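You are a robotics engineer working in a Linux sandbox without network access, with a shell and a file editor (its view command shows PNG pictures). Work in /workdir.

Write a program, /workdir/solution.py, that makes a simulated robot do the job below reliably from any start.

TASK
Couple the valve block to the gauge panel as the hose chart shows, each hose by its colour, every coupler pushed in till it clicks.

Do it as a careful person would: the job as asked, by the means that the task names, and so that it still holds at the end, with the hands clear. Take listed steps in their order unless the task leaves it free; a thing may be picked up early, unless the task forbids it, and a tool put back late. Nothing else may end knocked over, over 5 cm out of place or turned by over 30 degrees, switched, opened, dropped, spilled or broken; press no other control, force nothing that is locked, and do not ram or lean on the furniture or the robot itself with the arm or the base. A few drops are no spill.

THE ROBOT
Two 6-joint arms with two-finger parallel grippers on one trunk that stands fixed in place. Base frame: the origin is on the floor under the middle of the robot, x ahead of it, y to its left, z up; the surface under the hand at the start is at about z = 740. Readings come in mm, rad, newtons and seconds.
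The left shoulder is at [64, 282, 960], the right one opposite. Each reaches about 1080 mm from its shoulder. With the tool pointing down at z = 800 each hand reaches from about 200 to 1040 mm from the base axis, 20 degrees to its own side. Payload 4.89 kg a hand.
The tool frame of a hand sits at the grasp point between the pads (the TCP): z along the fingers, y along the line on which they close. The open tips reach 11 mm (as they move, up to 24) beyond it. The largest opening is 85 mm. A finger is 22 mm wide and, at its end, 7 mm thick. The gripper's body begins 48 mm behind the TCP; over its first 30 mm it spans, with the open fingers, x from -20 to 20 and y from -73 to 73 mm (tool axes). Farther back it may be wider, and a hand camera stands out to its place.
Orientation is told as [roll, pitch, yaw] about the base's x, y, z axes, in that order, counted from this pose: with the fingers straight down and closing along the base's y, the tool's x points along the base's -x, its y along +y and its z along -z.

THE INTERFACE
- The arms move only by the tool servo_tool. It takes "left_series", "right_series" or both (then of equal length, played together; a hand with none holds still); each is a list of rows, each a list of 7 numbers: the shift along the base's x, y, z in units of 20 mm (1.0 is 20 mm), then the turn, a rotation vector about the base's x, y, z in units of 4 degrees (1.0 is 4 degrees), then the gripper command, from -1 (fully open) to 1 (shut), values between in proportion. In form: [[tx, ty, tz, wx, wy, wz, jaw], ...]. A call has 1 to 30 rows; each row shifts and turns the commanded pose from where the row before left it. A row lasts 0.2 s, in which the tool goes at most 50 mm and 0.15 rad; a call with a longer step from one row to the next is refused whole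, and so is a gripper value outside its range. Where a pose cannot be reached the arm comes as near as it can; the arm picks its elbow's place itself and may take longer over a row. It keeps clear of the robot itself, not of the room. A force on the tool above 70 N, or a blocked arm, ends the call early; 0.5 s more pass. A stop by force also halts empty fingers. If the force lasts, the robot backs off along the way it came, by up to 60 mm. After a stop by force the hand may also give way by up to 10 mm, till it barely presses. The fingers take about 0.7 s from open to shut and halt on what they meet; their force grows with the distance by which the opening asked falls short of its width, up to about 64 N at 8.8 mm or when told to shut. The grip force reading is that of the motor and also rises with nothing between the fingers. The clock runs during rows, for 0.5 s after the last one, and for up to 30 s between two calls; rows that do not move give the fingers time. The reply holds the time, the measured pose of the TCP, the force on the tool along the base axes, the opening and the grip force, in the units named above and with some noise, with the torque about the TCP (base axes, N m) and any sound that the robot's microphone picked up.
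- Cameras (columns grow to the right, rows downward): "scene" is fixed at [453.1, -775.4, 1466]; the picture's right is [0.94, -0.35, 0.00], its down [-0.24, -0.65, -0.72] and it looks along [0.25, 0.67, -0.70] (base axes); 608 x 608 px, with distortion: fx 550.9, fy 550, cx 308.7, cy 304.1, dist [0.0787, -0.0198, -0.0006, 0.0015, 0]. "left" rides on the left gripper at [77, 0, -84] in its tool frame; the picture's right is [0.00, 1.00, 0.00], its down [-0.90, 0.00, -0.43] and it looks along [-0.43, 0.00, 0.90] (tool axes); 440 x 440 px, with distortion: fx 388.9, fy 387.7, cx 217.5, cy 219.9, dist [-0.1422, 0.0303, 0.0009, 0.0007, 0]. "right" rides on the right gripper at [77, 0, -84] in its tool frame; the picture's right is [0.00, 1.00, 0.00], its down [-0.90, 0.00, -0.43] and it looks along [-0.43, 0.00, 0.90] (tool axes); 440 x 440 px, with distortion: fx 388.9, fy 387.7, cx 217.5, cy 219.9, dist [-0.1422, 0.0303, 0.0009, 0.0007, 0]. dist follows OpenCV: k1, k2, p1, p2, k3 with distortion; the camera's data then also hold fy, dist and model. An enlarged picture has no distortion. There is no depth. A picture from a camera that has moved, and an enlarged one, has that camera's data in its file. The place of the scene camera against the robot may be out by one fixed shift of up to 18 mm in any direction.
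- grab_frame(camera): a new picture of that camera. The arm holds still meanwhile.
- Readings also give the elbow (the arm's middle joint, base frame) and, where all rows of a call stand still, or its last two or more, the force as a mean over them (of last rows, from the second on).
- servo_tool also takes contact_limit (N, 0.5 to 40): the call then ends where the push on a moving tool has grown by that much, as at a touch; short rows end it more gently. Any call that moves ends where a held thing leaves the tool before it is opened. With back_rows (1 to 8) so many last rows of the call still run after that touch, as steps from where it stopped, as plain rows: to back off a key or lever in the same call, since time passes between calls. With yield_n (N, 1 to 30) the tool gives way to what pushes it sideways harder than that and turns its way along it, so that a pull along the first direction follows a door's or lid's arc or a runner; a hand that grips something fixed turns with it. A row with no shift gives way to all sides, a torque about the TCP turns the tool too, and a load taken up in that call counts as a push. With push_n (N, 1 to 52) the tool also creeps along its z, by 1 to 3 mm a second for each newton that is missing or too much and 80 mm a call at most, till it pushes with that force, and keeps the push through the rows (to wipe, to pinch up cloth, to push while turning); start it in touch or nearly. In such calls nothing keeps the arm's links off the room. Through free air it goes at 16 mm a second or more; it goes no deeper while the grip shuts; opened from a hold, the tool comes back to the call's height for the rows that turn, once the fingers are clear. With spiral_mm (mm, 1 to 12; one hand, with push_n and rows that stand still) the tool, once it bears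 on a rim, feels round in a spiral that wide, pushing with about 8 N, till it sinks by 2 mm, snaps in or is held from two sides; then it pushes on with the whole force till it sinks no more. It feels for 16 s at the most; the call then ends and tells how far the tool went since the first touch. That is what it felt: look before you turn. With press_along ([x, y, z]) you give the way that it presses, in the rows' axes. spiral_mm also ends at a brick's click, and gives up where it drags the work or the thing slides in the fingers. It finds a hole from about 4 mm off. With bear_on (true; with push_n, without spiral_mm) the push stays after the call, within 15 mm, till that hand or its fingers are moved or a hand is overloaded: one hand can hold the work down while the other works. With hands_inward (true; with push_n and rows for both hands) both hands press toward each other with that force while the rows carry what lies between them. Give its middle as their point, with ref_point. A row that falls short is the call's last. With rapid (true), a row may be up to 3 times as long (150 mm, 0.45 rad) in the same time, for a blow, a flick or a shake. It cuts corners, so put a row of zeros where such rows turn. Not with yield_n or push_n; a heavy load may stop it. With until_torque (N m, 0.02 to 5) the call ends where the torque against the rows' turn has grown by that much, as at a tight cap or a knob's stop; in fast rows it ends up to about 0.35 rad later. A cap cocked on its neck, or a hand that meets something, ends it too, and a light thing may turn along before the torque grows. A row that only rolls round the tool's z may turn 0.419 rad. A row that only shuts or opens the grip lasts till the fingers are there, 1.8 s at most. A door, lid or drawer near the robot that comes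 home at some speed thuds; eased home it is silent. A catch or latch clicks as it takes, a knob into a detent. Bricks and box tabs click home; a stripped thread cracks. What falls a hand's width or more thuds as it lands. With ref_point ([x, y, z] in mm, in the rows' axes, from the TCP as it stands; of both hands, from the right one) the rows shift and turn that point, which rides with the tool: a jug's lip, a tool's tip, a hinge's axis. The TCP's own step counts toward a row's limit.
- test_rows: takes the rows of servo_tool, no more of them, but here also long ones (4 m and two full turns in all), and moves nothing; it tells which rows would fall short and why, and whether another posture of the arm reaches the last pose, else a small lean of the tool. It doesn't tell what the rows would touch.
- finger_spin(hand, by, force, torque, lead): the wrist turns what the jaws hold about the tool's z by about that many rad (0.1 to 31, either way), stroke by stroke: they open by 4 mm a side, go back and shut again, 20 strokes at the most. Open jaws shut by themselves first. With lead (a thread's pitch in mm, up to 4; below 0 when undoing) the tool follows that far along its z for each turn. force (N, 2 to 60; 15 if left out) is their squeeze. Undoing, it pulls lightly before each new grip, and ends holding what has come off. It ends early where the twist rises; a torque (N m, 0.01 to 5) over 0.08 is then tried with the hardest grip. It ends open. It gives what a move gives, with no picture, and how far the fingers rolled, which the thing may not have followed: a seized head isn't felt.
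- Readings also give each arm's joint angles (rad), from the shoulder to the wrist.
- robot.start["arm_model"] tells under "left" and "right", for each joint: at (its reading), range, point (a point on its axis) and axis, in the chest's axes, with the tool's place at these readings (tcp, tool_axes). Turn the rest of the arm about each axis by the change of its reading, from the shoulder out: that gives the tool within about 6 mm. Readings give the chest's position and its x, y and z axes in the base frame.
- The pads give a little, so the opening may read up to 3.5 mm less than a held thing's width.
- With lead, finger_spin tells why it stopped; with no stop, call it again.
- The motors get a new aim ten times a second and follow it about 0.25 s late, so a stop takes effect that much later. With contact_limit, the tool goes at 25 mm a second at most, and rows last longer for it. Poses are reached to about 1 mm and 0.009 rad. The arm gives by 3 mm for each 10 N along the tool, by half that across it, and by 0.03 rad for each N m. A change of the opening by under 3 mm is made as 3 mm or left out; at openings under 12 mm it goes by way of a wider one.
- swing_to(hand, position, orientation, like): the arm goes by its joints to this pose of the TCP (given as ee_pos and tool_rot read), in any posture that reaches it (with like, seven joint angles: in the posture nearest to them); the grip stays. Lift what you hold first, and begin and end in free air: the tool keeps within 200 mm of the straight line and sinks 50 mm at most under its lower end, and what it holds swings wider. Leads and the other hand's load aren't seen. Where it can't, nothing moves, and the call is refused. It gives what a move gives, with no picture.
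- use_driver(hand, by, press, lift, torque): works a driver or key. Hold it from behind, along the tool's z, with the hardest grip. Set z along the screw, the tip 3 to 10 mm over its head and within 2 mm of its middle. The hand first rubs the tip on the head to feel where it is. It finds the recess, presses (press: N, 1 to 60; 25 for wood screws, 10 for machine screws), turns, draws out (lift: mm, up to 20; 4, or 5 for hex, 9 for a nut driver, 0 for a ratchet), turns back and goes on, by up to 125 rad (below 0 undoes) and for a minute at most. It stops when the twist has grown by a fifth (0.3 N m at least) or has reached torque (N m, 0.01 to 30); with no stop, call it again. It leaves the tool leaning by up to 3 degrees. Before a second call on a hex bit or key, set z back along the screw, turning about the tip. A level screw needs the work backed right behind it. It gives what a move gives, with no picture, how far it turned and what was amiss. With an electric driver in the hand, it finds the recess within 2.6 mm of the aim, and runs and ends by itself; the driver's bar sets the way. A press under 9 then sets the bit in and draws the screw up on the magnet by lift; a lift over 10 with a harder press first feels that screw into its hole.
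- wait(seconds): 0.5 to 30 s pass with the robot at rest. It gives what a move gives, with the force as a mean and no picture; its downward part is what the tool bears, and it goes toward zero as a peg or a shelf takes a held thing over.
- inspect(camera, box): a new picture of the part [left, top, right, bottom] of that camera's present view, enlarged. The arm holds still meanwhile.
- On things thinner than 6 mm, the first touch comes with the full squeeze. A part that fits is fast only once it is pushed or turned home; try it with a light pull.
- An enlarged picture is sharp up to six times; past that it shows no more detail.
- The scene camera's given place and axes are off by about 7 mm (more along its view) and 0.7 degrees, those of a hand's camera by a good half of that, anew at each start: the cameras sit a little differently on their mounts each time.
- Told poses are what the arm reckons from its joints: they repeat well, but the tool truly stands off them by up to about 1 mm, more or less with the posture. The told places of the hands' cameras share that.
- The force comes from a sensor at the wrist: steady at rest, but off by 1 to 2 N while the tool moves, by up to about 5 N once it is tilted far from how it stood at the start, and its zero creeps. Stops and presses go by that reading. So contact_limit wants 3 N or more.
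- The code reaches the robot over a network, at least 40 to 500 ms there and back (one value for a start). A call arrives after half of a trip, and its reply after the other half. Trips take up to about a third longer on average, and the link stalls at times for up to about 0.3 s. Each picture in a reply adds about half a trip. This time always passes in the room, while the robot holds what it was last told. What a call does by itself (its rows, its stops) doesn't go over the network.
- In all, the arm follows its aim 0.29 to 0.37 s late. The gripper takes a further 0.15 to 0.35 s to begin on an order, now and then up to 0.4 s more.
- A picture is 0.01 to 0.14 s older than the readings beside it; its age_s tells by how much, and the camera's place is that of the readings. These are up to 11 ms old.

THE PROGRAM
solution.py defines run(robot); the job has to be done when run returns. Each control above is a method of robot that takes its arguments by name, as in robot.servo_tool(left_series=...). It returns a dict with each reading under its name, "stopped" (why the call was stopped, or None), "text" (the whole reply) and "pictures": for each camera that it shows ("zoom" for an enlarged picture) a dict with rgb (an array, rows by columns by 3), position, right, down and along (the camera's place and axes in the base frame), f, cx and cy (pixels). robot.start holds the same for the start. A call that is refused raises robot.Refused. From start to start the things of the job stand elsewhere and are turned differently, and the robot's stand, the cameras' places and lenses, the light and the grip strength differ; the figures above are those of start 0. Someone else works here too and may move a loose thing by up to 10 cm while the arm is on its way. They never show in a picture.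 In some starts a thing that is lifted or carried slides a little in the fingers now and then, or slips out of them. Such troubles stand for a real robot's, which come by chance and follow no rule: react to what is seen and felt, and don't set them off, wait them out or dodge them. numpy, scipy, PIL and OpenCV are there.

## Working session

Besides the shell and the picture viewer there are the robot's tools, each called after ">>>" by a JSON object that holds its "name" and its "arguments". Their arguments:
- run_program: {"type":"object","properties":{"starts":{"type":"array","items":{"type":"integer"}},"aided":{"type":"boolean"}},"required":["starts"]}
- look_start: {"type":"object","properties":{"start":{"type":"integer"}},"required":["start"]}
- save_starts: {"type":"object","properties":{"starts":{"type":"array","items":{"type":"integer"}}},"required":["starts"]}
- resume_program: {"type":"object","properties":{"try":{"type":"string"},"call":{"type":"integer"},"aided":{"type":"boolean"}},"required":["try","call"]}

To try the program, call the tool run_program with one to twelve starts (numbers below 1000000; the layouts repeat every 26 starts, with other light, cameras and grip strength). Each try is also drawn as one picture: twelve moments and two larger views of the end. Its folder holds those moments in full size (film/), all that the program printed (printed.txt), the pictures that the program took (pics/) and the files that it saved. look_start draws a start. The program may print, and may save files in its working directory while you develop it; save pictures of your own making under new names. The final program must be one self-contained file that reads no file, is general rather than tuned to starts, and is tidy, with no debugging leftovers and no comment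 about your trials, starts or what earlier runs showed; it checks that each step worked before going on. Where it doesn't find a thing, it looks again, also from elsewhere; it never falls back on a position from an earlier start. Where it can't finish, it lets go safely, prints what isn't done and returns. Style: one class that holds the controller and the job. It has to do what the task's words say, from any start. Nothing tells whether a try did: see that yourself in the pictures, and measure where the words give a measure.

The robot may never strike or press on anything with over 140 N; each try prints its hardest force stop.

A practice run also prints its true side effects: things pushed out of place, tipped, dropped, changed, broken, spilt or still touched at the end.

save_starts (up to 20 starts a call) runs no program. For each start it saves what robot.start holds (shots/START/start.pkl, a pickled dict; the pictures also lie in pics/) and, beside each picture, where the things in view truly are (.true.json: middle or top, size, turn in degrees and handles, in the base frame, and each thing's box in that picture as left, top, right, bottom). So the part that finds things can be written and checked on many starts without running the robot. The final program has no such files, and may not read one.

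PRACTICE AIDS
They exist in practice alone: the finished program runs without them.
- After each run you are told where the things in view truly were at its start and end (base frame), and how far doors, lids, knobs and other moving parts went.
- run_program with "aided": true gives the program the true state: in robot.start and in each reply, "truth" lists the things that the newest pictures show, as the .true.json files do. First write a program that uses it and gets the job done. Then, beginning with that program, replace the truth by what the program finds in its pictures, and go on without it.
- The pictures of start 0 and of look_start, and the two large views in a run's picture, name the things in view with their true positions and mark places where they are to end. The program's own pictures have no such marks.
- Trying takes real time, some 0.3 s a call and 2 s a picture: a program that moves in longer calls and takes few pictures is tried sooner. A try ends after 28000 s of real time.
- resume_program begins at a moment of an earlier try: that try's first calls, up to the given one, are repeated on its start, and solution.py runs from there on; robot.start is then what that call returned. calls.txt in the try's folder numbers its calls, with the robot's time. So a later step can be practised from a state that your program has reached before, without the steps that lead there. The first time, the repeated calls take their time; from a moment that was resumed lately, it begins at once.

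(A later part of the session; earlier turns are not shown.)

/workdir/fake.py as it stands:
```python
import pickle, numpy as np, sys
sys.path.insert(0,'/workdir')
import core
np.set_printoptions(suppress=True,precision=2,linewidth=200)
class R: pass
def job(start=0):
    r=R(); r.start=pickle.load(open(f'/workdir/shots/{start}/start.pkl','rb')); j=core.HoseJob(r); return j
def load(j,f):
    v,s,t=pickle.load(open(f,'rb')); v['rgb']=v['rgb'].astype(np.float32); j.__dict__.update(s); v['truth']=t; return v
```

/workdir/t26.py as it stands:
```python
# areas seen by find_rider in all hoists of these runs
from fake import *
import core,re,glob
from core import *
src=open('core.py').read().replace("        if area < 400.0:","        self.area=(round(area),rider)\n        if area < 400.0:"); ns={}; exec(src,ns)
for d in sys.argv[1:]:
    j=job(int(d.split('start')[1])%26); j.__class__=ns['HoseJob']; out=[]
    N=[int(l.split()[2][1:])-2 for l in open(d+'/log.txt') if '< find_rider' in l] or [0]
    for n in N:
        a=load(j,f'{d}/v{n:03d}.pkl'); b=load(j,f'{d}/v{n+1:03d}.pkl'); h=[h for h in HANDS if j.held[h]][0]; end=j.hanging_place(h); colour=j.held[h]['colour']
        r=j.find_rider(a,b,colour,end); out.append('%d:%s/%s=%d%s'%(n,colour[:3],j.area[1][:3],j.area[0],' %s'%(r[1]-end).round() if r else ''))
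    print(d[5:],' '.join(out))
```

>>> {"name": "run_program", "arguments": {"starts": [78,104,130,83,109,135,64,80,65,70,73,79], "aided": true}}

```text
start 78: the program ran to its end; ended at 1630 s after 742 calls; force stops 0; side effects: none; picture: runs/032_start78/film.png
truly, at the start (base frame, mm): red test hose middle [862.0, -336.0, 743.0]; red coupler middle [711.0, -310.0, 748.0], turned -92.0 degrees; red coupler middle [710.0, -350.0, 748.0], turned -92.0 degrees; blue test hose middle [831.0, 292.0, 745.0]; blue coupler middle [730.0, 408.0, 748.0], turned -126.0 degrees; blue coupler middle [705.0, 377.0, 748.0], turned -132.0 degrees; yellow test hose middle [770.0, 177.0, 743.0]; yellow coupler middle [619.0, 203.0, 748.0], turned -92.0 degrees; yellow coupler middle [616.0, 163.0, 748.0], turned -92.0 degrees; green test hose middle [743.0, -470.0, 743.0]; green coupler middle [590.0, -459.0, 748.0], turned -86.0 degrees; green coupler middle [592.0, -499.0, 748.0], turned -86.0 degrees; black test hose middle [861.0, 318.0, 745.0]; black coupler middle [708.0, 322.0, 748.0], turned -86.0 degrees; black coupler middle [714.0, 284.0, 748.0], turned -90.0 degrees; orange test hose middle [740.0, -259.0, 743.0]
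truly, at the end (base frame, mm): red test hose middle [751.0, -41.0, 856.0]; red coupler middle [836.0, -3.0, 804.0], turned 109.0 degrees; red coupler middle [698.0, 85.0, 812.0], turned -92.0 degrees; blue test hose middle [726.0, 9.0, 825.0]; blue coupler middle [836.0, 105.0, 804.0], turned -34.0 degrees; blue coupler middle [698.0, 40.0, 812.0], turned -147.0 degrees; yellow test hose middle [835.0, 7.0, 848.0]; yellow coupler middle [698.0, -7.0, 812.0], turned -88.0 degrees; yellow coupler middle [836.0, -111.0, 804.0], turned 23.0 degrees; green test hose middle [829.0, -69.0, 878.0]; green coupler middle [836.0, 51.0, 804.0], turned 140.0 degrees; green coupler middle [698.0, -53.0, 812.0], turned -90.0 degrees; black test hose middle [807.0, -83.0, 862.0]; black coupler middle [698.0, -99.0, 812.0], turned 140.0 degrees; black coupler middle [836.0, -165.0, 804.0], turned -168.0 degrees; orange test hose middle [830.0, -166.0, 847.0]
truly, parts that move: parts scale tare button slides from 0 (shut) to 2 (open) mm: -0 at the start, -0 to -0 on the way, -0 at the end

start 104: the program ran to its end; ended at 1603 s after 767 calls; force stops 0; side effects: none; picture: runs/032_start104/film.png
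truly, at the start (base frame, mm): red test hose middle [862.0, -336.0, 743.0]; red coupler middle [711.0, -310.0, 748.0], turned -92.0 degrees; red coupler middle [710.0, -350.0, 748.0], turned -92.0 degrees; blue test hose middle [831.0, 293.0, 745.0]; blue coupler middle [730.0, 409.0, 748.0], turned -126.0 degrees; blue coupler middle [704.0, 377.0, 748.0], turned -132.0 degrees; yellow test hose middle [770.0, 178.0, 743.0]; yellow coupler middle [619.0, 203.0, 748.0], turned -92.0 degrees; yellow coupler middle [616.0, 164.0, 748.0], turned -92.0 degrees; green test hose middle [743.0, -470.0, 743.0]; green coupler middle [590.0, -459.0, 748.0], turned -86.0 degrees; green coupler middle [593.0, -499.0, 748.0], turned -86.0 degrees; black test hose middle [861.0, 318.0, 745.0]; black coupler middle [707.0, 323.0, 748.0], turned -86.0 degrees; black coupler middle [714.0, 284.0, 748.0], turned -90.0 degrees; orange test hose middle [741.0, -259.0, 743.0]
truly, at the end (base frame, mm): red test hose middle [759.0, -43.0, 850.0]; red coupler middle [836.0, -3.0, 804.0], turned 114.0 degrees; red coupler middle [698.0, 85.0, 812.0], turned -94.0 degrees; blue test hose middle [792.0, -19.0, 836.0]; blue coupler middle [836.0, 105.0, 804.0], turned 82.0 degrees; blue coupler middle [698.0, 39.0, 812.0], turned -92.0 degrees; yellow test hose middle [827.0, 15.0, 844.0]; yellow coupler middle [698.0, -7.0, 812.0], turned -91.0 degrees; yellow coupler middle [836.0, -110.0, 804.0], turned 37.0 degrees; green test hose middle [810.0, -75.0, 878.0]; green coupler middle [836.0, 51.0, 804.0], turned 95.0 degrees; green coupler middle [698.0, -53.0, 812.0], turned -91.0 degrees; black test hose middle [788.0, -54.0, 870.0]; black coupler middle [698.0, -99.0, 812.0],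 turned -140.0 degrees; black coupler middle [836.0, -165.0, 804.0], turned 82.0 degrees; orange test hose middle [832.0, -164.0, 847.0]
truly, parts that move: parts scale tare button slides from 0 (shut) to 2 (open) mm: -0 at the start, -0 to -0 on the way, -0 at the end

start 130: the program ran to its end; ended at 1863 s after 849 calls; force stops 0; side effects: none; picture: runs/032_start130/film.png
truly, at the start (base frame, mm): red test hose middle [862.0, -336.0, 743.0]; red coupler middle [711.0, -310.0, 748.0], turned -92.0 degrees; red coupler middle [710.0, -350.0, 748.0], turned -92.0 degrees; blue test hose middle [831.0, 292.0, 745.0]; blue coupler middle [730.0, 408.0, 748.0], turned -126.0 degrees; blue coupler middle [705.0, 377.0, 748.0], turned -132.0 degrees; yellow test hose middle [770.0, 177.0, 743.0]; yellow coupler middle [619.0, 203.0, 748.0], turned -92.0 degrees; yellow coupler middle [616.0, 163.0, 748.0], turned -92.0 degrees; green test hose middle [743.0, -470.0, 743.0]; green coupler middle [590.0, -459.0, 748.0], turned -86.0 degrees; green coupler middle [592.0, -499.0, 748.0], turned -86.0 degrees; black test hose middle [861.0, 318.0, 745.0]; black coupler middle [708.0, 322.0, 748.0], turned -86.0 degrees; black coupler middle [714.0, 284.0, 748.0], turned -90.0 degrees; orange test hose middle [740.0, -259.0, 743.0]
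truly, at the end (base frame, mm): red test hose middle [756.0, -44.0, 862.0]; red coupler middle [836.0, -3.0, 804.0], turned 111.0 degrees; red coupler middle [698.0, 85.0, 812.0], turned -93.0 degrees; blue test hose middle [720.0, 13.0, 828.0]; blue coupler middle [836.0, 105.0, 804.0], turned -34.0 degrees; blue coupler middle [698.0, 39.0, 812.0], turned -163.0 degrees; yellow test hose middle [836.0, 5.0, 848.0]; yellow coupler middle [698.0, -7.0, 812.0], turned -89.0 degrees; yellow coupler middle [836.0, -111.0, 804.0], turned 23.0 degrees; green test hose middle [815.0, -75.0, 876.0]; green coupler middle [836.0, 51.0, 804.0], turned 94.0 degrees; green coupler middle [699.0, -53.0, 812.0], turned -91.0 degrees; black test hose middle [802.0, -70.0, 865.0]; black coupler middle [836.0, -165.0, 804.0], turned 171.0 degrees; black coupler middle [698.0, -99.0, 812.0], turned -87.0 degrees; orange test hose middle [834.0, -163.0, 844.0]
truly, parts that move: parts scale tare button slides from 0 (shut) to 2 (open) mm: -0 at the start, -0 to -0 on the way, -0 at the end

start 83: the program ran to its end; ended at 1787 s after 866 calls; force stops 0; side effects: none; picture: runs/032_start83/film.png
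truly, at the start (base frame, mm): red test hose middle [854.0, -459.0, 745.0]; red coupler middle [740.0, -351.0, 748.0], turned -129.0 degrees; red coupler middle [725.0, -388.0, 748.0], turned -129.0 degrees; blue test hose middle [852.0, 302.0, 747.0]; blue coupler middle [746.0, 412.0, 748.0], turned -133.0 degrees; blue coupler middle [722.0, 380.0, 748.0], turned -129.0 degrees; yellow test hose middle [796.0, 256.0, 746.0]; yellow coupler middle [652.0, 207.0, 748.0], turned -64.0 degrees; yellow coupler middle [669.0, 171.0, 748.0], turned -64.0 degrees; green test hose middle [797.0, -431.0, 744.0]; green coupler middle [645.0, -442.0, 748.0], turned -78.0 degrees; green coupler middle [652.0, -483.0, 748.0], turned -80.0 degrees; black test hose middle [812.0, 357.0, 743.0]; black coupler middle [661.0, 326.0, 748.0], turned -72.0 degrees; black coupler middle [675.0, 289.0, 748.0], turned -72.0 degrees; orange test hose middle [907.0, -298.0, 743.0]
truly, at the end (base frame, mm): red test hose middle [808.0, 116.0, 813.0]; red coupler middle [698.0, 85.0, 812.0], turned -86.0 degrees; red coupler middle [836.0, -3.0, 804.0], turned 83.0 degrees; blue test hose middle [704.0, 77.0, 820.0]; blue coupler middle [836.0, 105.0, 804.0], turned -5.0 degrees; blue coupler middle [698.0, 39.0, 812.0], turned -177.0 degrees; yellow test hose middle [832.0, -16.0, 844.0]; yellow coupler middle [698.0, -7.0, 812.0], turned -138.0 degrees; yellow coupler middle [836.0, -111.0, 804.0], turned 27.0 degrees; green test hose middle [802.0, -77.0, 860.0]; green coupler middle [699.0, -53.0, 812.0], turned 93.0 degrees; green coupler middle [836.0, 51.0, 804.0], turned -116.0 degrees; black test hose middle [747.0, -212.0, 851.0]; black coupler middle [836.0, -165.0, 804.0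], turned 75.0 degrees; black coupler middle [699.0, -99.0, 812.0], turned -97.0 degrees; orange test hose middle [744.0, -164.0, 818.0]

start 109: the program ran to its end; ended at 1562 s after 777 calls; force stops 0; side effects: none; picture: runs/032_start109/film.png
truly, at the start (base frame, mm): red test hose middle [854.0, -459.0, 745.0]; red coupler middle [740.0, -351.0, 748.0], turned -129.0 degrees; red coupler middle [725.0, -388.0, 748.0], turned -129.0 degrees; blue test hose middle [852.0, 302.0, 747.0]; blue coupler middle [746.0, 412.0, 748.0], turned -133.0 degrees; blue coupler middle [722.0, 380.0, 748.0], turned -129.0 degrees; yellow test hose middle [796.0, 256.0, 746.0]; yellow coupler middle [652.0, 207.0, 748.0], turned -64.0 degrees; yellow coupler middle [669.0, 171.0, 748.0], turned -64.0 degrees; green test hose middle [797.0, -431.0, 744.0]; green coupler middle [645.0, -442.0, 748.0], turned -78.0 degrees; green coupler middle [652.0, -483.0, 748.0], turned -80.0 degrees; black test hose middle [812.0, 357.0, 743.0]; black coupler middle [661.0, 326.0, 748.0], turned -72.0 degrees; black coupler middle [675.0, 289.0, 748.0], turned -72.0 degrees; orange test hose middle [907.0, -298.0, 743.0]
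truly, at the end (base frame, mm): red test hose middle [810.0, 112.0, 818.0]; red coupler middle [698.0, 85.0, 812.0], turned -90.0 degrees; red coupler middle [836.0, -3.0, 804.0], turned 127.0 degrees; blue test hose middle [756.0, 131.0, 807.0]; blue coupler middle [836.0, 105.0, 804.0], turned -45.0 degrees; blue coupler middle [698.0, 39.0, 812.0], turned -159.0 degrees; yellow test hose middle [775.0, 28.0, 827.0]; yellow coupler middle [698.0, -7.0, 812.0], turned 23.0 degrees; yellow coupler middle [836.0, -111.0, 804.0], turned 144.0 degrees; green test hose middle [797.0, -73.0, 846.0]; green coupler middle [699.0, -53.0, 812.0], turned 91.0 degrees; green coupler middle [836.0, 51.0, 804.0], turned -120.0 degrees; black test hose middle [818.0, -56.0, 846.0]; black coupler middle [698.0, -99.0, 812.0], turned -84.0 degrees; black coupler middle [836.0, -165.0, 804.0], turned 52.0 degrees; orange test hose middle [827.0, -168.0, 834.0]

start 135: the program ran to its end; ended at 1679 s after 728 calls; force stops 0; side effects: none; picture: runs/032_start135/film.png
truly, at the start (base frame, mm): red test hose middle [854.0, -459.0, 745.0]; red coupler middle [740.0, -351.0, 748.0], turned -129.0 degrees; red coupler middle [725.0, -387.0, 748.0], turned -129.0 degrees; blue test hose middle [852.0, 302.0, 747.0]; blue coupler middle [746.0, 412.0, 748.0], turned -133.0 degrees; blue coupler middle [722.0, 381.0, 748.0], turned -129.0 degrees; yellow test hose middle [796.0, 256.0, 746.0]; yellow coupler middle [652.0, 207.0, 748.0], turned -64.0 degrees; yellow coupler middle [669.0, 171.0, 748.0], turned -64.0 degrees; green test hose middle [798.0, -430.0, 744.0]; green coupler middle [645.0, -441.0, 748.0], turned -78.0 degrees; green coupler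 middle [653.0, -483.0, 748.0], turned -80.0 degrees; black test hose middle [812.0, 357.0, 743.0]; black coupler middle [661.0, 327.0, 748.0], turned -72.0 degrees; black coupler middle [675.0, 289.0, 748.0], turned -72.0 degrees; orange test hose middle [907.0, -298.0, 743.0]
truly, at the end (base frame, mm): red test hose middle [821.0, 110.0, 835.0]; red coupler middle [836.0, -3.0, 804.0], turned 75.0 degrees; blue test hose middle [707.0, 110.0, 819.0]; blue coupler middle [836.0, 106.0, 804.0], turned -120.0 degrees; yellow test hose middle [846.0, -46.0, 868.0]; yellow coupler middle [836.0, -111.0, 804.0], turned -140.0 degrees; yellow coupler middle [698.0, -7.0, 812.0], turned 91.0 degrees; green test hose middle [829.0, -39.0, 916.0]; green coupler middle [836.0, 51.0, 804.0], turned -108.0 degrees; green coupler middle [699.0, -53.0, 813.0], turned 90.0 degrees; black test hose middle [748.0, -210.0, 859.0]; black coupler middle [836.0, -165.0, 804.0], turned 72.0 degrees; black coupler middle [698.0, -99.0, 812.0], turned -95.0 degrees; orange test hose middle [827.0, -167.0, 837.0]; orange coupler middle [836.0, -57.0, 804.0], turned 163.0 degrees; parts scale tare button middle [676.0, 790.0, 864.0], slid to -0.0 (shut 0.0, open 2.0)
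truly, parts that move: parts scale tare button slides from 0 (shut) to 2 (open) mm: -0 at the start, -0 to -0 on the way, -0 at the end

start 64: the program ran to its end; ended at 1218 s after 631 calls; force stops 0; side effects: none; picture: runs/032_start64/film.png
truly, at the start (base frame, mm): red test hose middle [823.0, -417.0, 743.0]; red coupler middle [674.0, -382.0, 748.0], turned -95.0 degrees; red coupler middle [670.0, -422.0, 748.0], turned -95.0 degrees; blue test hose middle [891.0, 343.0, 743.0]; blue coupler middle [742.0, 380.0, 748.0], turned -96.0 degrees; blue coupler middle [738.0, 341.0, 748.0], turned -96.0 degrees; yellow test hose middle [918.0, 184.0, 744.0]; yellow coupler middle [766.0, 181.0, 748.0], turned -83.0 degrees; yellow coupler middle [770.0, 141.0, 748.0], turned -82.0 degrees; green test hose middle [913.0, -540.0, 743.0]; green coupler middle [788.0, -452.0, 748.0], turned -118.0 degrees; green coupler middle [769.0, -487.0, 748.0], turned -118.0 degrees; black test hose middle [888.0, 245.0, 745.0]; black coupler middle [740.0, 283.0, 748.0], turned -100.0 degrees; black coupler middle [736.0, 251.0, 748.0], turned -98.0 degrees; orange test hose middle [896.0, -310.0, 743.0]
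truly, at the end (base frame, mm): red test hose middle [858.0, 64.0, 813.0]; red coupler middle [748.0, 35.0, 812.0], turned -89.0 degrees; red coupler middle [886.0, -53.0, 804.0], turned 76.0 degrees; blue test hose middle [843.0, -61.0, 826.0]; blue coupler middle [886.0, 55.0, 804.0], turned 46.0 degrees; blue coupler middle [748.0, -11.0, 812.0], turned -93.0 degrees; yellow test hose middle [862.0, -41.0, 832.0]; yellow coupler middle [748.0, -57.0, 812.0], turned -84.0 degrees; yellow coupler middle [886.0, -161.0, 804.0], turned 92.0 degrees; green test hose middle [878.0, -92.0, 911.0]; green coupler middle [748.0, -103.0, 812.0], turned -88.0 degrees; green coupler middle [886.0, 1.0, 804.0], turned 68.0 degrees; black test hose middle [855.0, -103.0, 847.0]; black coupler middle [886.0, -215.0, 804.0], turned -120.0 degrees; black coupler middle [748.0, -149.0, 812.0], turned 91.0 degrees; orange test hose middle [875.0, -219.0, 833.0]
truly, parts that move: parts scale tare button slides from 0 (shut) to 2 (open) mm: -0 at the start, -0 to -0 on the way, -0 at the end

start 80: the program ran to its end; ended at 1403 s after 627 calls; force stops 0; side effects: none; picture: runs/032_start80/film.png
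truly, at the start (base frame, mm): red test hose middle [802.0, -351.0, 743.0]; red coupler middle [652.0, -320.0, 748.0], turned -94.0 degrees; red coupler middle [649.0, -360.0, 748.0], turned -94.0 degrees; blue test hose middle [947.0, 301.0, 743.0]; blue coupler middle [796.0, 329.0, 748.0], turned -93.0 degrees; blue coupler middle [794.0, 289.0, 748.0], turned -93.0 degrees; yellow test hose middle [796.0, 146.0, 744.0]; yellow coupler middle [664.0, 147.0, 748.0], turned -113.0 degrees; yellow coupler middle [648.0, 110.0, 748.0], turned -113.0 degrees; green test hose middle [937.0, -402.0, 743.0]; green coupler middle [791.0, -453.0, 748.0], turned -59.0 degrees; green coupler middle [811.0, -488.0, 748.0], turned -59.0 degrees; black test hose middle [805.0, 313.0, 745.0]; black coupler middle [656.0, 342.0, 748.0], turned -91.0 degrees; black coupler middle [655.0, 302.0, 748.0], turned -91.0 degrees; orange test hose middle [794.0, -261.0, 743.0]
truly, at the end (base frame, mm): red test hose middle [859.0, 114.0, 814.0]; red coupler middle [748.0, 85.0, 812.0], turned -83.0 degrees; red coupler middle [886.0, -3.0, 804.0], turned 86.0 degrees; blue test hose middle [842.0, -5.0, 828.0]; blue coupler middle [886.0, 105.0, 804.0], turned 44.0 degrees; blue coupler middle [748.0, 39.0, 812.0], turned -96.0 degrees; yellow test hose middle [850.0, -2.0, 841.0]; yellow coupler middle [748.0, -7.0, 812.0], turned -89.0 degrees; yellow coupler middle [886.0, -111.0, 804.0], turned 166.0 degrees; green test hose middle [848.0, -71.0, 838.0]; green coupler middle [886.0, 51.0, 804.0], turned 74.0 degrees; green coupler middle [748.0, -53.0, 812.0], turned -90.0 degrees; black test hose middle [789.0, -213.0, 850.0]; black coupler middle [886.0, -165.0, 804.0],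 turned 52.0 degrees; black coupler middle [748.0, -99.0, 812.0], turned -91.0 degrees; orange test hose middle [879.0, -167.0, 835.0]

start 65: the program ran to its end; ended at 1671 s after 756 calls; force stops 0; side effects: none; picture: runs/032_start65/film.png
truly, at the start (base frame, mm): red test hose middle [867.0, -294.0, 744.0]; red coupler middle [714.0, -290.0, 748.0], turned -82.0 degrees; red coupler middle [718.0, -330.0, 748.0], turned -87.0 degrees; blue test hose middle [820.0, 437.0, 744.0]; blue coupler middle [671.0, 473.0, 748.0], turned -97.0 degrees; blue coupler middle [668.0, 432.0, 748.0], turned -95.0 degrees; yellow test hose middle [851.0, 238.0, 743.0]; yellow coupler middle [707.0, 277.0, 748.0], turned -106.0 degrees; yellow coupler middle [696.0, 238.0, 748.0], turned -106.0 degrees; green test hose middle [937.0, -446.0, 743.0]; green coupler middle [815.0, -354.0, 748.0], turned -119.0 degrees; green coupler middle [795.0, -389.0, 748.0], turned -119.0 degrees; black test hose middle [881.0, 437.0, 746.0]; black coupler middle [738.0, 372.0, 748.0], turned -64.0 degrees; black coupler middle [771.0, 337.0, 748.0], turned -57.0 degrees; orange test hose middle [937.0, -254.0, 744.0]
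truly, at the end (base frame, mm): red test hose middle [858.0, 165.0, 809.0]; red coupler middle [748.0, 135.0, 812.0], turned -89.0 degrees; red coupler middle [886.0, 47.0, 804.0], turned 89.0 degrees; blue test hose middle [844.0, 43.0, 824.0]; blue coupler middle [748.0, 89.0, 812.0], turned 84.0 degrees; blue coupler middle [886.0, 155.0, 804.0], turned -131.0 degrees; yellow test hose middle [876.0, 57.0, 832.0]; yellow coupler middle [748.0, 43.0, 812.0], turned -88.0 degrees; yellow coupler middle [886.0, -62.0, 804.0], turned 43.0 degrees; green test hose middle [887.0, -6.0, 878.0]; green coupler middle [748.0, -3.0, 812.0], turned -90.0 degrees; green coupler middle [886.0, 101.0, 804.0], turned 62.0 degrees; black test hose middle [797.0, -146.0, 809.0]; black coupler middle [886.0, -115.0, 804.0], turned 47.0 degrees; black coupler middle [748.0, -49.0, 812.0], turned -98.0 degrees; orange test hose middle [872.0, -106.0, 904.0]

start 70: the program ran to its end; ended at 1563 s after 727 calls; force stops 0; side effects: none; picture: runs/032_start70/film.png
truly, at the start (base frame, mm): red test hose middle [839.0, -273.0, 743.0]; red coupler middle [686.0, -283.0, 748.0], turned -79.0 degrees; red coupler middle [694.0, -322.0, 748.0], turned -79.0 degrees; blue test hose middle [943.0, 480.0, 743.0]; blue coupler middle [792.0, 462.0, 748.0], turned -76.0 degrees; blue coupler middle [801.0, 423.0, 748.0], turned -76.0 degrees; yellow test hose middle [811.0, 312.0, 746.0]; yellow coupler middle [674.0, 244.0, 748.0], turned -56.0 degrees; yellow coupler middle [696.0, 210.0, 748.0], turned -58.0 degrees; green test hose middle [914.0, -459.0, 743.0]; green coupler middle [767.0, -414.0, 748.0], turned -99.0 degrees; green coupler middle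 [761.0, -454.0, 748.0], turned -99.0 degrees; black test hose middle [876.0, 315.0, 745.0]; black coupler middle [727.0, 365.0, 748.0], turned -98.0 degrees; black coupler middle [726.0, 313.0, 748.0], turned -103.0 degrees; orange test hose middle [794.0, -129.0, 774.0]
truly, at the end (base frame, mm): red test hose middle [858.0, 166.0, 812.0]; red coupler middle [749.0, 135.0, 812.0], turned -82.0 degrees; red coupler middle [886.0, 48.0, 804.0], turned 86.0 degrees; blue test hose middle [860.0, 62.0, 853.0]; blue coupler middle [886.0, 155.0, 804.0], turned 47.0 degrees; blue coupler middle [748.0, 89.0, 812.0], turned -91.0 degrees; yellow test hose middle [874.0, 60.0, 839.0]; yellow coupler middle [748.0, 43.0, 812.0], turned -88.0 degrees; yellow coupler middle [886.0, -61.0, 804.0], turned 69.0 degrees; green test hose middle [783.0, 119.0, 870.0]; green coupler middle [748.0, -3.0, 812.0], turned -83.0 degrees; green coupler middle [886.0, 101.0, 804.0], turned 108.0 degrees; black test hose middle [774.0, -55.0, 840.0]; black coupler middle [749.0, -49.0, 812.0], turned 45.0 degrees; black coupler middle [886.0, -115.0, 804.0], turned -171.0 degrees; orange test hose middle [782.0, 7.0, 839.0]
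truly, parts that move: parts scale tare button slides from 0 (shut) to 2 (open) mm: -0 at the start, -0 to -0 on the way, -0 at the end

start 73: the program ran to its end; ended at 1404 s after 694 calls; force stops 0; side effects: none; picture: runs/032_start73/film.png
truly, at the start (base frame, mm): red test hose middle [752.0, -273.0, 743.0]; red coupler middle [599.0, -283.0, 748.0], turned -79.0 degrees; red coupler middle [607.0, -322.0, 748.0], turned -79.0 degrees; blue test hose middle [816.0, 428.0, 743.0]; blue coupler middle [662.0, 435.0, 748.0], turned -89.0 degrees; blue coupler middle [668.0, 397.0, 748.0], turned -85.0 degrees; yellow test hose middle [783.0, 216.0, 743.0]; yellow coupler middle [651.0, 247.0, 748.0], turned -121.0 degrees; yellow coupler middle [630.0, 213.0, 748.0], turned -121.0 degrees; green test hose middle [885.0, -360.0, 743.0]; green coupler middle [735.0, -388.0, 748.0], turned -72.0 degrees; green coupler middle [747.0, -426.0, 748.0], turned -72.0 degrees; black test hose middle [836.0, 349.0, 743.0]; black coupler middle [684.0, 343.0, 748.0], turned -86.0 degrees; black coupler middle [689.0, 305.0, 748.0], turned -79.0 degrees; orange test hose middle [706.0, -59.0, 763.0]
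truly, at the end (base frame, mm): red test hose middle [819.0, 161.0, 836.0]; red coupler middle [699.0, 135.0, 812.0], turned -82.0 degrees; red coupler middle [836.0, 47.0, 804.0], turned 68.0 degrees; blue test hose middle [796.0, 51.0, 838.0]; blue coupler middle [836.0, 155.0, 804.0], turned 41.0 degrees; blue coupler middle [698.0, 89.0, 812.0], turned -92.0 degrees; yellow test hose middle [810.0, 59.0, 830.0]; yellow coupler middle [698.0, 43.0, 812.0], turned -93.0 degrees; yellow coupler middle [836.0, -61.0, 804.0], turned 87.0 degrees; green test hose middle [723.0, 106.0, 837.0]; green coupler middle [698.0, -3.0, 812.0], turned -88.0 degrees; green coupler middle [836.0, 101.0, 804.0], turned 124.0 degrees; black test hose middle [821.0, -7.0, 847.0]; black coupler middle [698.0, -49.0, 812.0], turned -93.0 degrees; black coupler middle [836.0, -115.0, 804.0], turned 9.0 degrees; orange test hose middle [781.0, -132.0, 815.0]

start 79: the program ran to its end; ended at 1511 s after 633 calls; force stops 0; side effects: none; picture: runs/032_start79/film.png
truly, at the start (base frame, mm): red test hose middle [874.0, -362.0, 745.0]; red coupler middle [714.0, -378.0, 748.0], turned -76.0 degrees; red coupler middle [740.0, -409.0, 748.0], turned -86.0 degrees; blue test hose middle [829.0, 371.0, 743.0]; blue coupler middle [676.0, 360.0, 748.0], turned -78.0 degrees; blue coupler middle [685.0, 321.0, 748.0], turned -78.0 degrees; yellow test hose middle [928.0, 140.0, 743.0]; yellow coupler middle [784.0, 186.0, 748.0], turned -106.0 degrees; yellow coupler middle [773.0, 147.0, 748.0], turned -106.0 degrees; green test hose middle [816.0, -441.0, 744.0]; green coupler middle [678.0, -478.0, 748.0], turned -60.0 degrees; green coupler middle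 [675.0, -522.0, 748.0], turned -64.0 degrees; black test hose middle [839.0, 226.0, 743.0]; black coupler middle [687.0, 246.0, 748.0], turned -90.0 degrees; black coupler middle [687.0, 206.0, 748.0], turned -90.0 degrees; orange test hose middle [760.0, -157.0, 771.0]
truly, at the end (base frame, mm): red test hose middle [870.0, 54.0, 838.0]; red coupler middle [886.0, -53.0, 804.0], turned -110.0 degrees; red coupler middle [748.0, 35.0, 812.0], turned 90.0 degrees; blue test hose middle [856.0, -56.0, 850.0]; blue coupler middle [886.0, 55.0, 804.0], turned 53.0 degrees; blue coupler middle [748.0, -11.0, 812.0], turned -93.0 degrees; yellow test hose middle [863.0, -39.0, 835.0]; yellow coupler middle [748.0, -57.0, 812.0], turned -88.0 degrees; yellow coupler middle [886.0, -161.0, 804.0], turned 93.0 degrees; green test hose middle [879.0, -124.0, 831.0]; green coupler middle [886.0, 2.0, 804.0], turned 147.0 degrees; green coupler middle [748.0, -103.0, 812.0], turned -90.0 degrees; black test hose middle [798.0, -260.0, 846.0]; black coupler middle [886.0, -215.0, 804.0], turned 75.0 degrees; black coupler middle [748.0, -149.0, 812.0], turned -94.0 degrees; orange test hose middle [770.0, -137.0, 828.0]
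```

```bash
cd /workdir && Q=1 python sm.py 200 runs/032_start*; python t26.py runs/032_start*
```

```text
== runs/032_start104
 244 c130 v36 orange E(-109,-267,8,7,0) pickr35 take l>4 ok r>L spiral ok
 440 c222 v54 blue E(7,409,8,-41,0) pickl35 RIDER(black take [the grip on the black coupler was 2.6 mm wide]
 545 c270 v70 blue THUD, take h? h? h? ~ ~ ~ ~ ~ ~ h? [the hanging end of the blue hose was not found]
 643 c326 v96 blue take ~ r>1 ok l>T ok
 978 c489 v127 black E(-106,100,8,-167,0) pickl35 take r>6 ok l>R IH(-1,-1,9) spiral DRAW [no click at port R]
1214 c589 v145 black l>R DRAW [no click at port R]
1274 c619 v146 black CLEAR l>R IH(0,0,6) ok
All six hoses are coupled.
1602.3 END real 2776.4
== runs/032_start109
 243 c136 v38 yellow E(-46,236,8,26,0) pickl35 RIDER(blue take [the grip on the blue coupler was 0.0 mm wide]
 345 c183 v54 yellow RIDER(blue take [the grip on the blue coupler was 0.0 mm wide]
 390 c209 v63 yellow RIDER(blue take ~ PART ~ LAY take ~ l>1 ok r>T ok E(-28,481,8,-62,0) pickl35 take ~ r>5 ok l>A ok
 862 c413 v107 black E(-26,340,8,7,0) pickl35 [the fingers met something beside the black cou]
 903 c435 v114 black E(-40,359,8,25,0) pickl35 [the fingers met something beside the black cou]
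1118 c550 v141 red E(38,-321,8,-39,0) pickr35 take [the grip on the red coupler was 0.0 mm wide]
1216 c596 v157 red take ~ l>3 ok r>P ok
1354 c669 v170 green E(-62,-382,8,7,0) pickr35 take l>2 ok r>B IH(-1,-1,7) spiral ok
All six hoses are coupled.
1562.1 END real 2751.5
== runs/032_start130
  66 c44 v18 yellow E(-81,234,8,-3,0) pickl35 take r>5 ok l>A spiral ok
 242 c133 v36 orange E(-108,-268,8,6,0) pickr35 take l>4 ok r>L spiral ok
 440 c225 v54 blue E(4,409,8,-41,0) pickl35 RIDER(black take PART ~ LAY take [the hanging end of the black hose was not foun]
 673 c308 v83 blue take [the hanging end of the black hose was not foun]
 712 c335 v96 blue take !!reach [the left arm could not go on] !!reach
 748 c357 v105 blue LAY E(-16,483,8,-18,0) pickl35 take r>1 ok l>T ok
 997 c456 v123 red E(12,-281,8,-2,0) pickr35 !!left [the coupler slipped out of the fingers]
1043 c479 v130 red E(10,-320,8,-2,0) pickr35 !!left [the coupler slipped out of the fingers]
1281 c590 v155 black E(-96,-559,8,55,0) pickr35 take l>6 ok r>R DRAW [no click at port R]
1495 c683 v173 black r>R IH(-2,2,1) DRAW [no click at port R]
1553 c712 v174 black CLEAR r>R ok
All six hoses are coupled.
1862.9 END real 3269.4
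== runs/032_start135
 265 c130 v36 yellow E(-47,236,8,26,0) pickl35 RIDER(blue take [the grip on the blue coupler was 0.0 mm wide]
 381 c177 v52 yellow RIDER(blue take PART ~ LAY take l>1 ok r>T ok E(156,383,8,-114,0) pickl35 [the fingers met something beside the yellow co]
 715 c302 v79 yellow E(167,377,8,-123,0) pickl35 [the fingers met something beside the yellow co]
 757 c324 v86 yellow E(167,378,8,-125,0) pickl35 take T35 r>5 ok l>A ok
1172 c503 v122 red E(40,-320,8,-39,0) pickr35 take ~ l>3 DRAW [no click at port 3]
1363 c584 v142 red l>3 ok r>P ok
All six hoses are coupled.
1678.5 END real 2912.6
== runs/032_start64
 230 c132 v38 yellow E(17,261,8,7,0) pickl35 take r>5 ok l>A IH(-1,0,12) spiral ok
 417 c219 v56 black E(-22,360,8,-44,0) pickl35 [the fingers met something beside the black cou]
 462 c242 v63 black E(-23,362,8,-41,0) pickl35 take r>6 ok l>R IH(0,0,6) spiral ok
All six hoses are coupled.
1217.3 END real 2128.5
== runs/032_start65
  72 c43 v18 yellow E(-45,258,8,-16,0) pickl35 take r>5 ok l>A spiral ok
 272 c132 v36 black E(20,317,8,33,0) pickl35 take ~ r>6 ok l>R spiral ok
 502 c231 v56 orange E(53,-219,8,-30,0) pickr35 [the fingers met something beside the orange co]
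 552 c254 v63 orange E(52,-221,8,-30,0) pickr35 [the fingers met something beside the orange co]
 610 c277 v70 orange E(53,-220,8,-31,0) pickr35 [the fingers met something beside the orange co]
 661 c299 v77 orange E(52,-220,8,-31,0) pickr35 [the fingers met something beside the orange co]
 720 c322 v84 orange E(65,-181,8,-29,0)
 748 c336 v90 blue E(-46,381,8,-27,0) pickl35 [the fingers met something beside the blue coup]
1009 c455 v115 red E(-35,-311,8,8,0) pickr35 THUD take ~ l>3 ok r>P IH(-4,0,1) ok
All six hoses are coupled.
1670.8 END real 2562.4
== runs/032_start70
  67 c43 v18 orange E(-91,-207,8,30,0) pickr35 take !!left [the left arm could not go on]
 155 c86 v34 orange take ~ ~ l>4 ok r>L IH(1,1,1) ok
 503 c256 v67 black E(-23,344,8,-8,0) pickl35 [the fingers met something beside the black cou]
 547 c278 v74 black E(-25,304,8,-2,0) pickl35 take r>6 THUD !!left [the right and the left arm could not go on]
 659 c328 v90 black take T30 l>6 ok r>R ok
1270 c583 v137 green E(20,-433,8,-9,0) pickr35 take !!left [the left arm could not go on]
1378 c630 v153 green take ~ ~ ~ l>2 ok r>B ok
All six hoses are coupled.
1562.2 END real 2630.7
== runs/032_start73
  61 c43 v18 yellow E(-48,228,8,-30,0) pickl35 take T13 r>5 ok l>A spiral ok
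 426 c223 v54 orange E(-104,-150,8,26,0) pickr0 take LAY take ~ T29 [the hanging end of the orange hose was not wit]
 635 c302 v81 orange take ~ T29 [the hanging end of the orange hose was not wit]
 676 c327 v92 orange take ~ T28 r>4 ok l>L ok
 814 c401 v105 green E(33,-408,8,19,0) pickr35 take l>2 spiral ok r>B ok
 997 c490 v123 blue E(-31,377,8,6,0) pickl35 take r>1 ok l>T spiral ok
1193 c586 v141 red E(-101,-302,8,11,0) pickr35 take l>3 ok r>P IH(-1,0,8) spiral ok
All six hoses are coupled.
1403.8 END real 2418.2
== runs/032_start78
 421 c217 v54 blue E(6,410,8,-41,0) pickl35 RIDER(black take [the grip on the black coupler was 2.8 mm wide]
 532 c266 v70 blue RIDER(black take ~ ~ [the grip on the black coupler was 0.0 mm wide]
 598 c300 v83 blue RIDER(black take ~ ~ PART ~ LAY take h? l>6 ok r>R ok E(-16,481,8,-21,0) pickl35 take r>1 ok l>T spiral ok
1294 c598 v144 green E(-110,-470,8,4,0) pickr35 take l>2 IH(0,2,0) spiral [no coupler stands in port 2]
1450 c663 v161 green take ~ T16 l>2 ok r>B ok
All six hoses are coupled.
1629.9 END real 2937.5
== runs/032_start79
 284 c129 v36 yellow E(35,266,8,-16,0) pickl30 take r>5 ok l>A IH(0,3,0) spiral ok
 731 c311 v72 green E(-75,-441,8,26,0) pickr35 take ~ l>2 ok r>B nobore SWEEP spiral ok
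 985 c413 v92 blue E(-64,400,8,12,0) pickl35 take r>1 DRAW [no click at port 1]
1180 c491 v109 blue r>1 ok l>T ok
All six hoses are coupled.
1509.8 END real 2520.6
== runs/032_start80
 259 c132 v36 black E(-95,332,8,-1,0) pickl35 take r>6 ok l>R spiral ok
 480 c229 v54 yellow E(-86,177,8,-23,0) pickl35 take T26 r>5 ok l>A IH(0,0,9) spiral ok
1103 c500 v108 green E(63,-458,8,30,0) pickr35 take l>2 spiral nobore SWEEP spiral nobore SWEEP spiral ok r>B ok
All six hoses are coupled.
1402.8 END real 2453.0
== runs/032_start83
  68 c46 v19 orange E(67,-206,8,-16,0) pickr35 take ~ l>4 ok r>L IH(-4,-1,4) spiral nobore SWEEP spiral nobore SWEEP spiral nobore [the bore of port L was not found]
 294 c150 v39 orange LAY THUD E(-18,-312,8,157,0) pickl30 l>L ok
 408 c202 v47 yellow E(-47,236,8,26,0) pickl35 RIDER(blue take ~ PART ~ LAY take l>1 ok r>T ok E(-24,488,8,-31,0) pickl35 take ~ ~ r>5 spiral ok l>A ok
 927 c430 v98 black E(25,345,8,-156,0) pickl35 [the grip on the black coupler was 5.9 mm wide]
 972 c454 v105 black x x x x E(-40,329,8,16,0) pickl35 [the fingers met something beside the black cou]
1065 c504 v128 black x E(-40,328,8,16,0) pickl35 [the fingers met something beside the black cou]
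1113 c533 v139 black E(-25,299,8,25,0) pickl35 [the fingers met something beside the black cou]
1149 c555 v146 black E(-26,298,8,25,0) pickl35 take ~ r>6 spiral ok l>R ok
1354 c654 v166 red E(41,-319,8,-40,0) pickr35 take l>3 ok r>P IH(-4,0,4) spiral ok
1540 c746 v184 green E(-59,-381,8,6,0) pickr35 take l>2 ok r>B IH(-2,-1,7) spiral nobore SWEEP spiral nobore SWEEP spiral ok
All six hoses are coupled.
1787.2 END real 2981.7
032_start104 25:yel/yel=0 43:ora/red=0 61:blu/bla=2934 [-1.  2.  9.] 70:blu/red=0 96:blu/red=0 116:red/bla=2 134:bla/gre=0 154:gre/gre=0
032_start109 25:ora/yel=0 45:yel/blu=2042 [ 2. -6. 71.] 54:yel/blu=2151 [-1.  2. 66.] 63:yel/blu=1885 [ -10.   19. -168.] 74:blu/bla=4 94:yel/yel=0 128:bla/red=0 148:red/red=0 157:red/red=0 177:gre/gre=0
032_start130 25:yel/yel=0 43:ora/red=0 61:blu/bla=2502 [  4. -13.   6.] 70:bla/red=0 83:bla/red=0 96:bla/red=0 112:blu/bla=2 144:red/red=0 162:bla/gre=0 182:gre/gre=0
032_start135 25:ora/yel=0 43:yel/blu=2147 [ 3. -7. 70.] 52:yel/blu=1944 [  4. -12.  64.] 61:blu/yel=0 93:yel/yel=0 111:bla/red=0 129:red/red=0 151:gre/gre=0
032_start64 25:ora/bla=2 45:yel/yel=0 70:bla/red=0 88:blu/red=0 108:red/red=0 128:gre/gre=0
032_start65 25:yel/yel=0 43:bla/red=0 104:blu/red=0 122:red/red=0 142:gre/ora=0 166:ora/ora=0
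032_start70 25:ora/yel=0 34:ora/bla=12 56:yel/yel=0 81:bla/red=0 90:bla/red=0 108:blu/red=0 126:red/red=0 144:gre/gre=0 153:gre/gre=0
032_start73 25:yel/yel=0 43:bla/red=0 61:ora/red=0 70:ora/red=0 81:ora/red=0 92:ora/red=0 112:gre/red=0 130:blu/red=0 148:red/red=0
032_start78 25:yel/yel=0 43:ora/red=0 61:blu/bla=2731 [-1.  2. 16.] 70:blu/bla=1922 [ -9.  16. -96.] 83:blu/bla=1473 [-43.  50. -67.] 96:bla/red=0 115:blu/red=0 133:red/red=0 151:gre/gre=0 161:gre/gre=0
032_start79 25:ora/yel=0 43:yel/yel=0 61:bla/red=0 79:gre/red=0 99:blu/red=0 118:red/red=0
032_start80 25:ora/yel=0 43:bla/yel=0 61:yel/yel=0 79:blu/red=0 97:red/red=0 115:gre/gre=0
032_start83 26:ora/yel=0 54:yel/blu=1454 [  -5.   10. -145.] 65:blu/yel=0 83:yel/bla=12 153:bla/red=0 173:red/red=0 191:gre/gre=0
```

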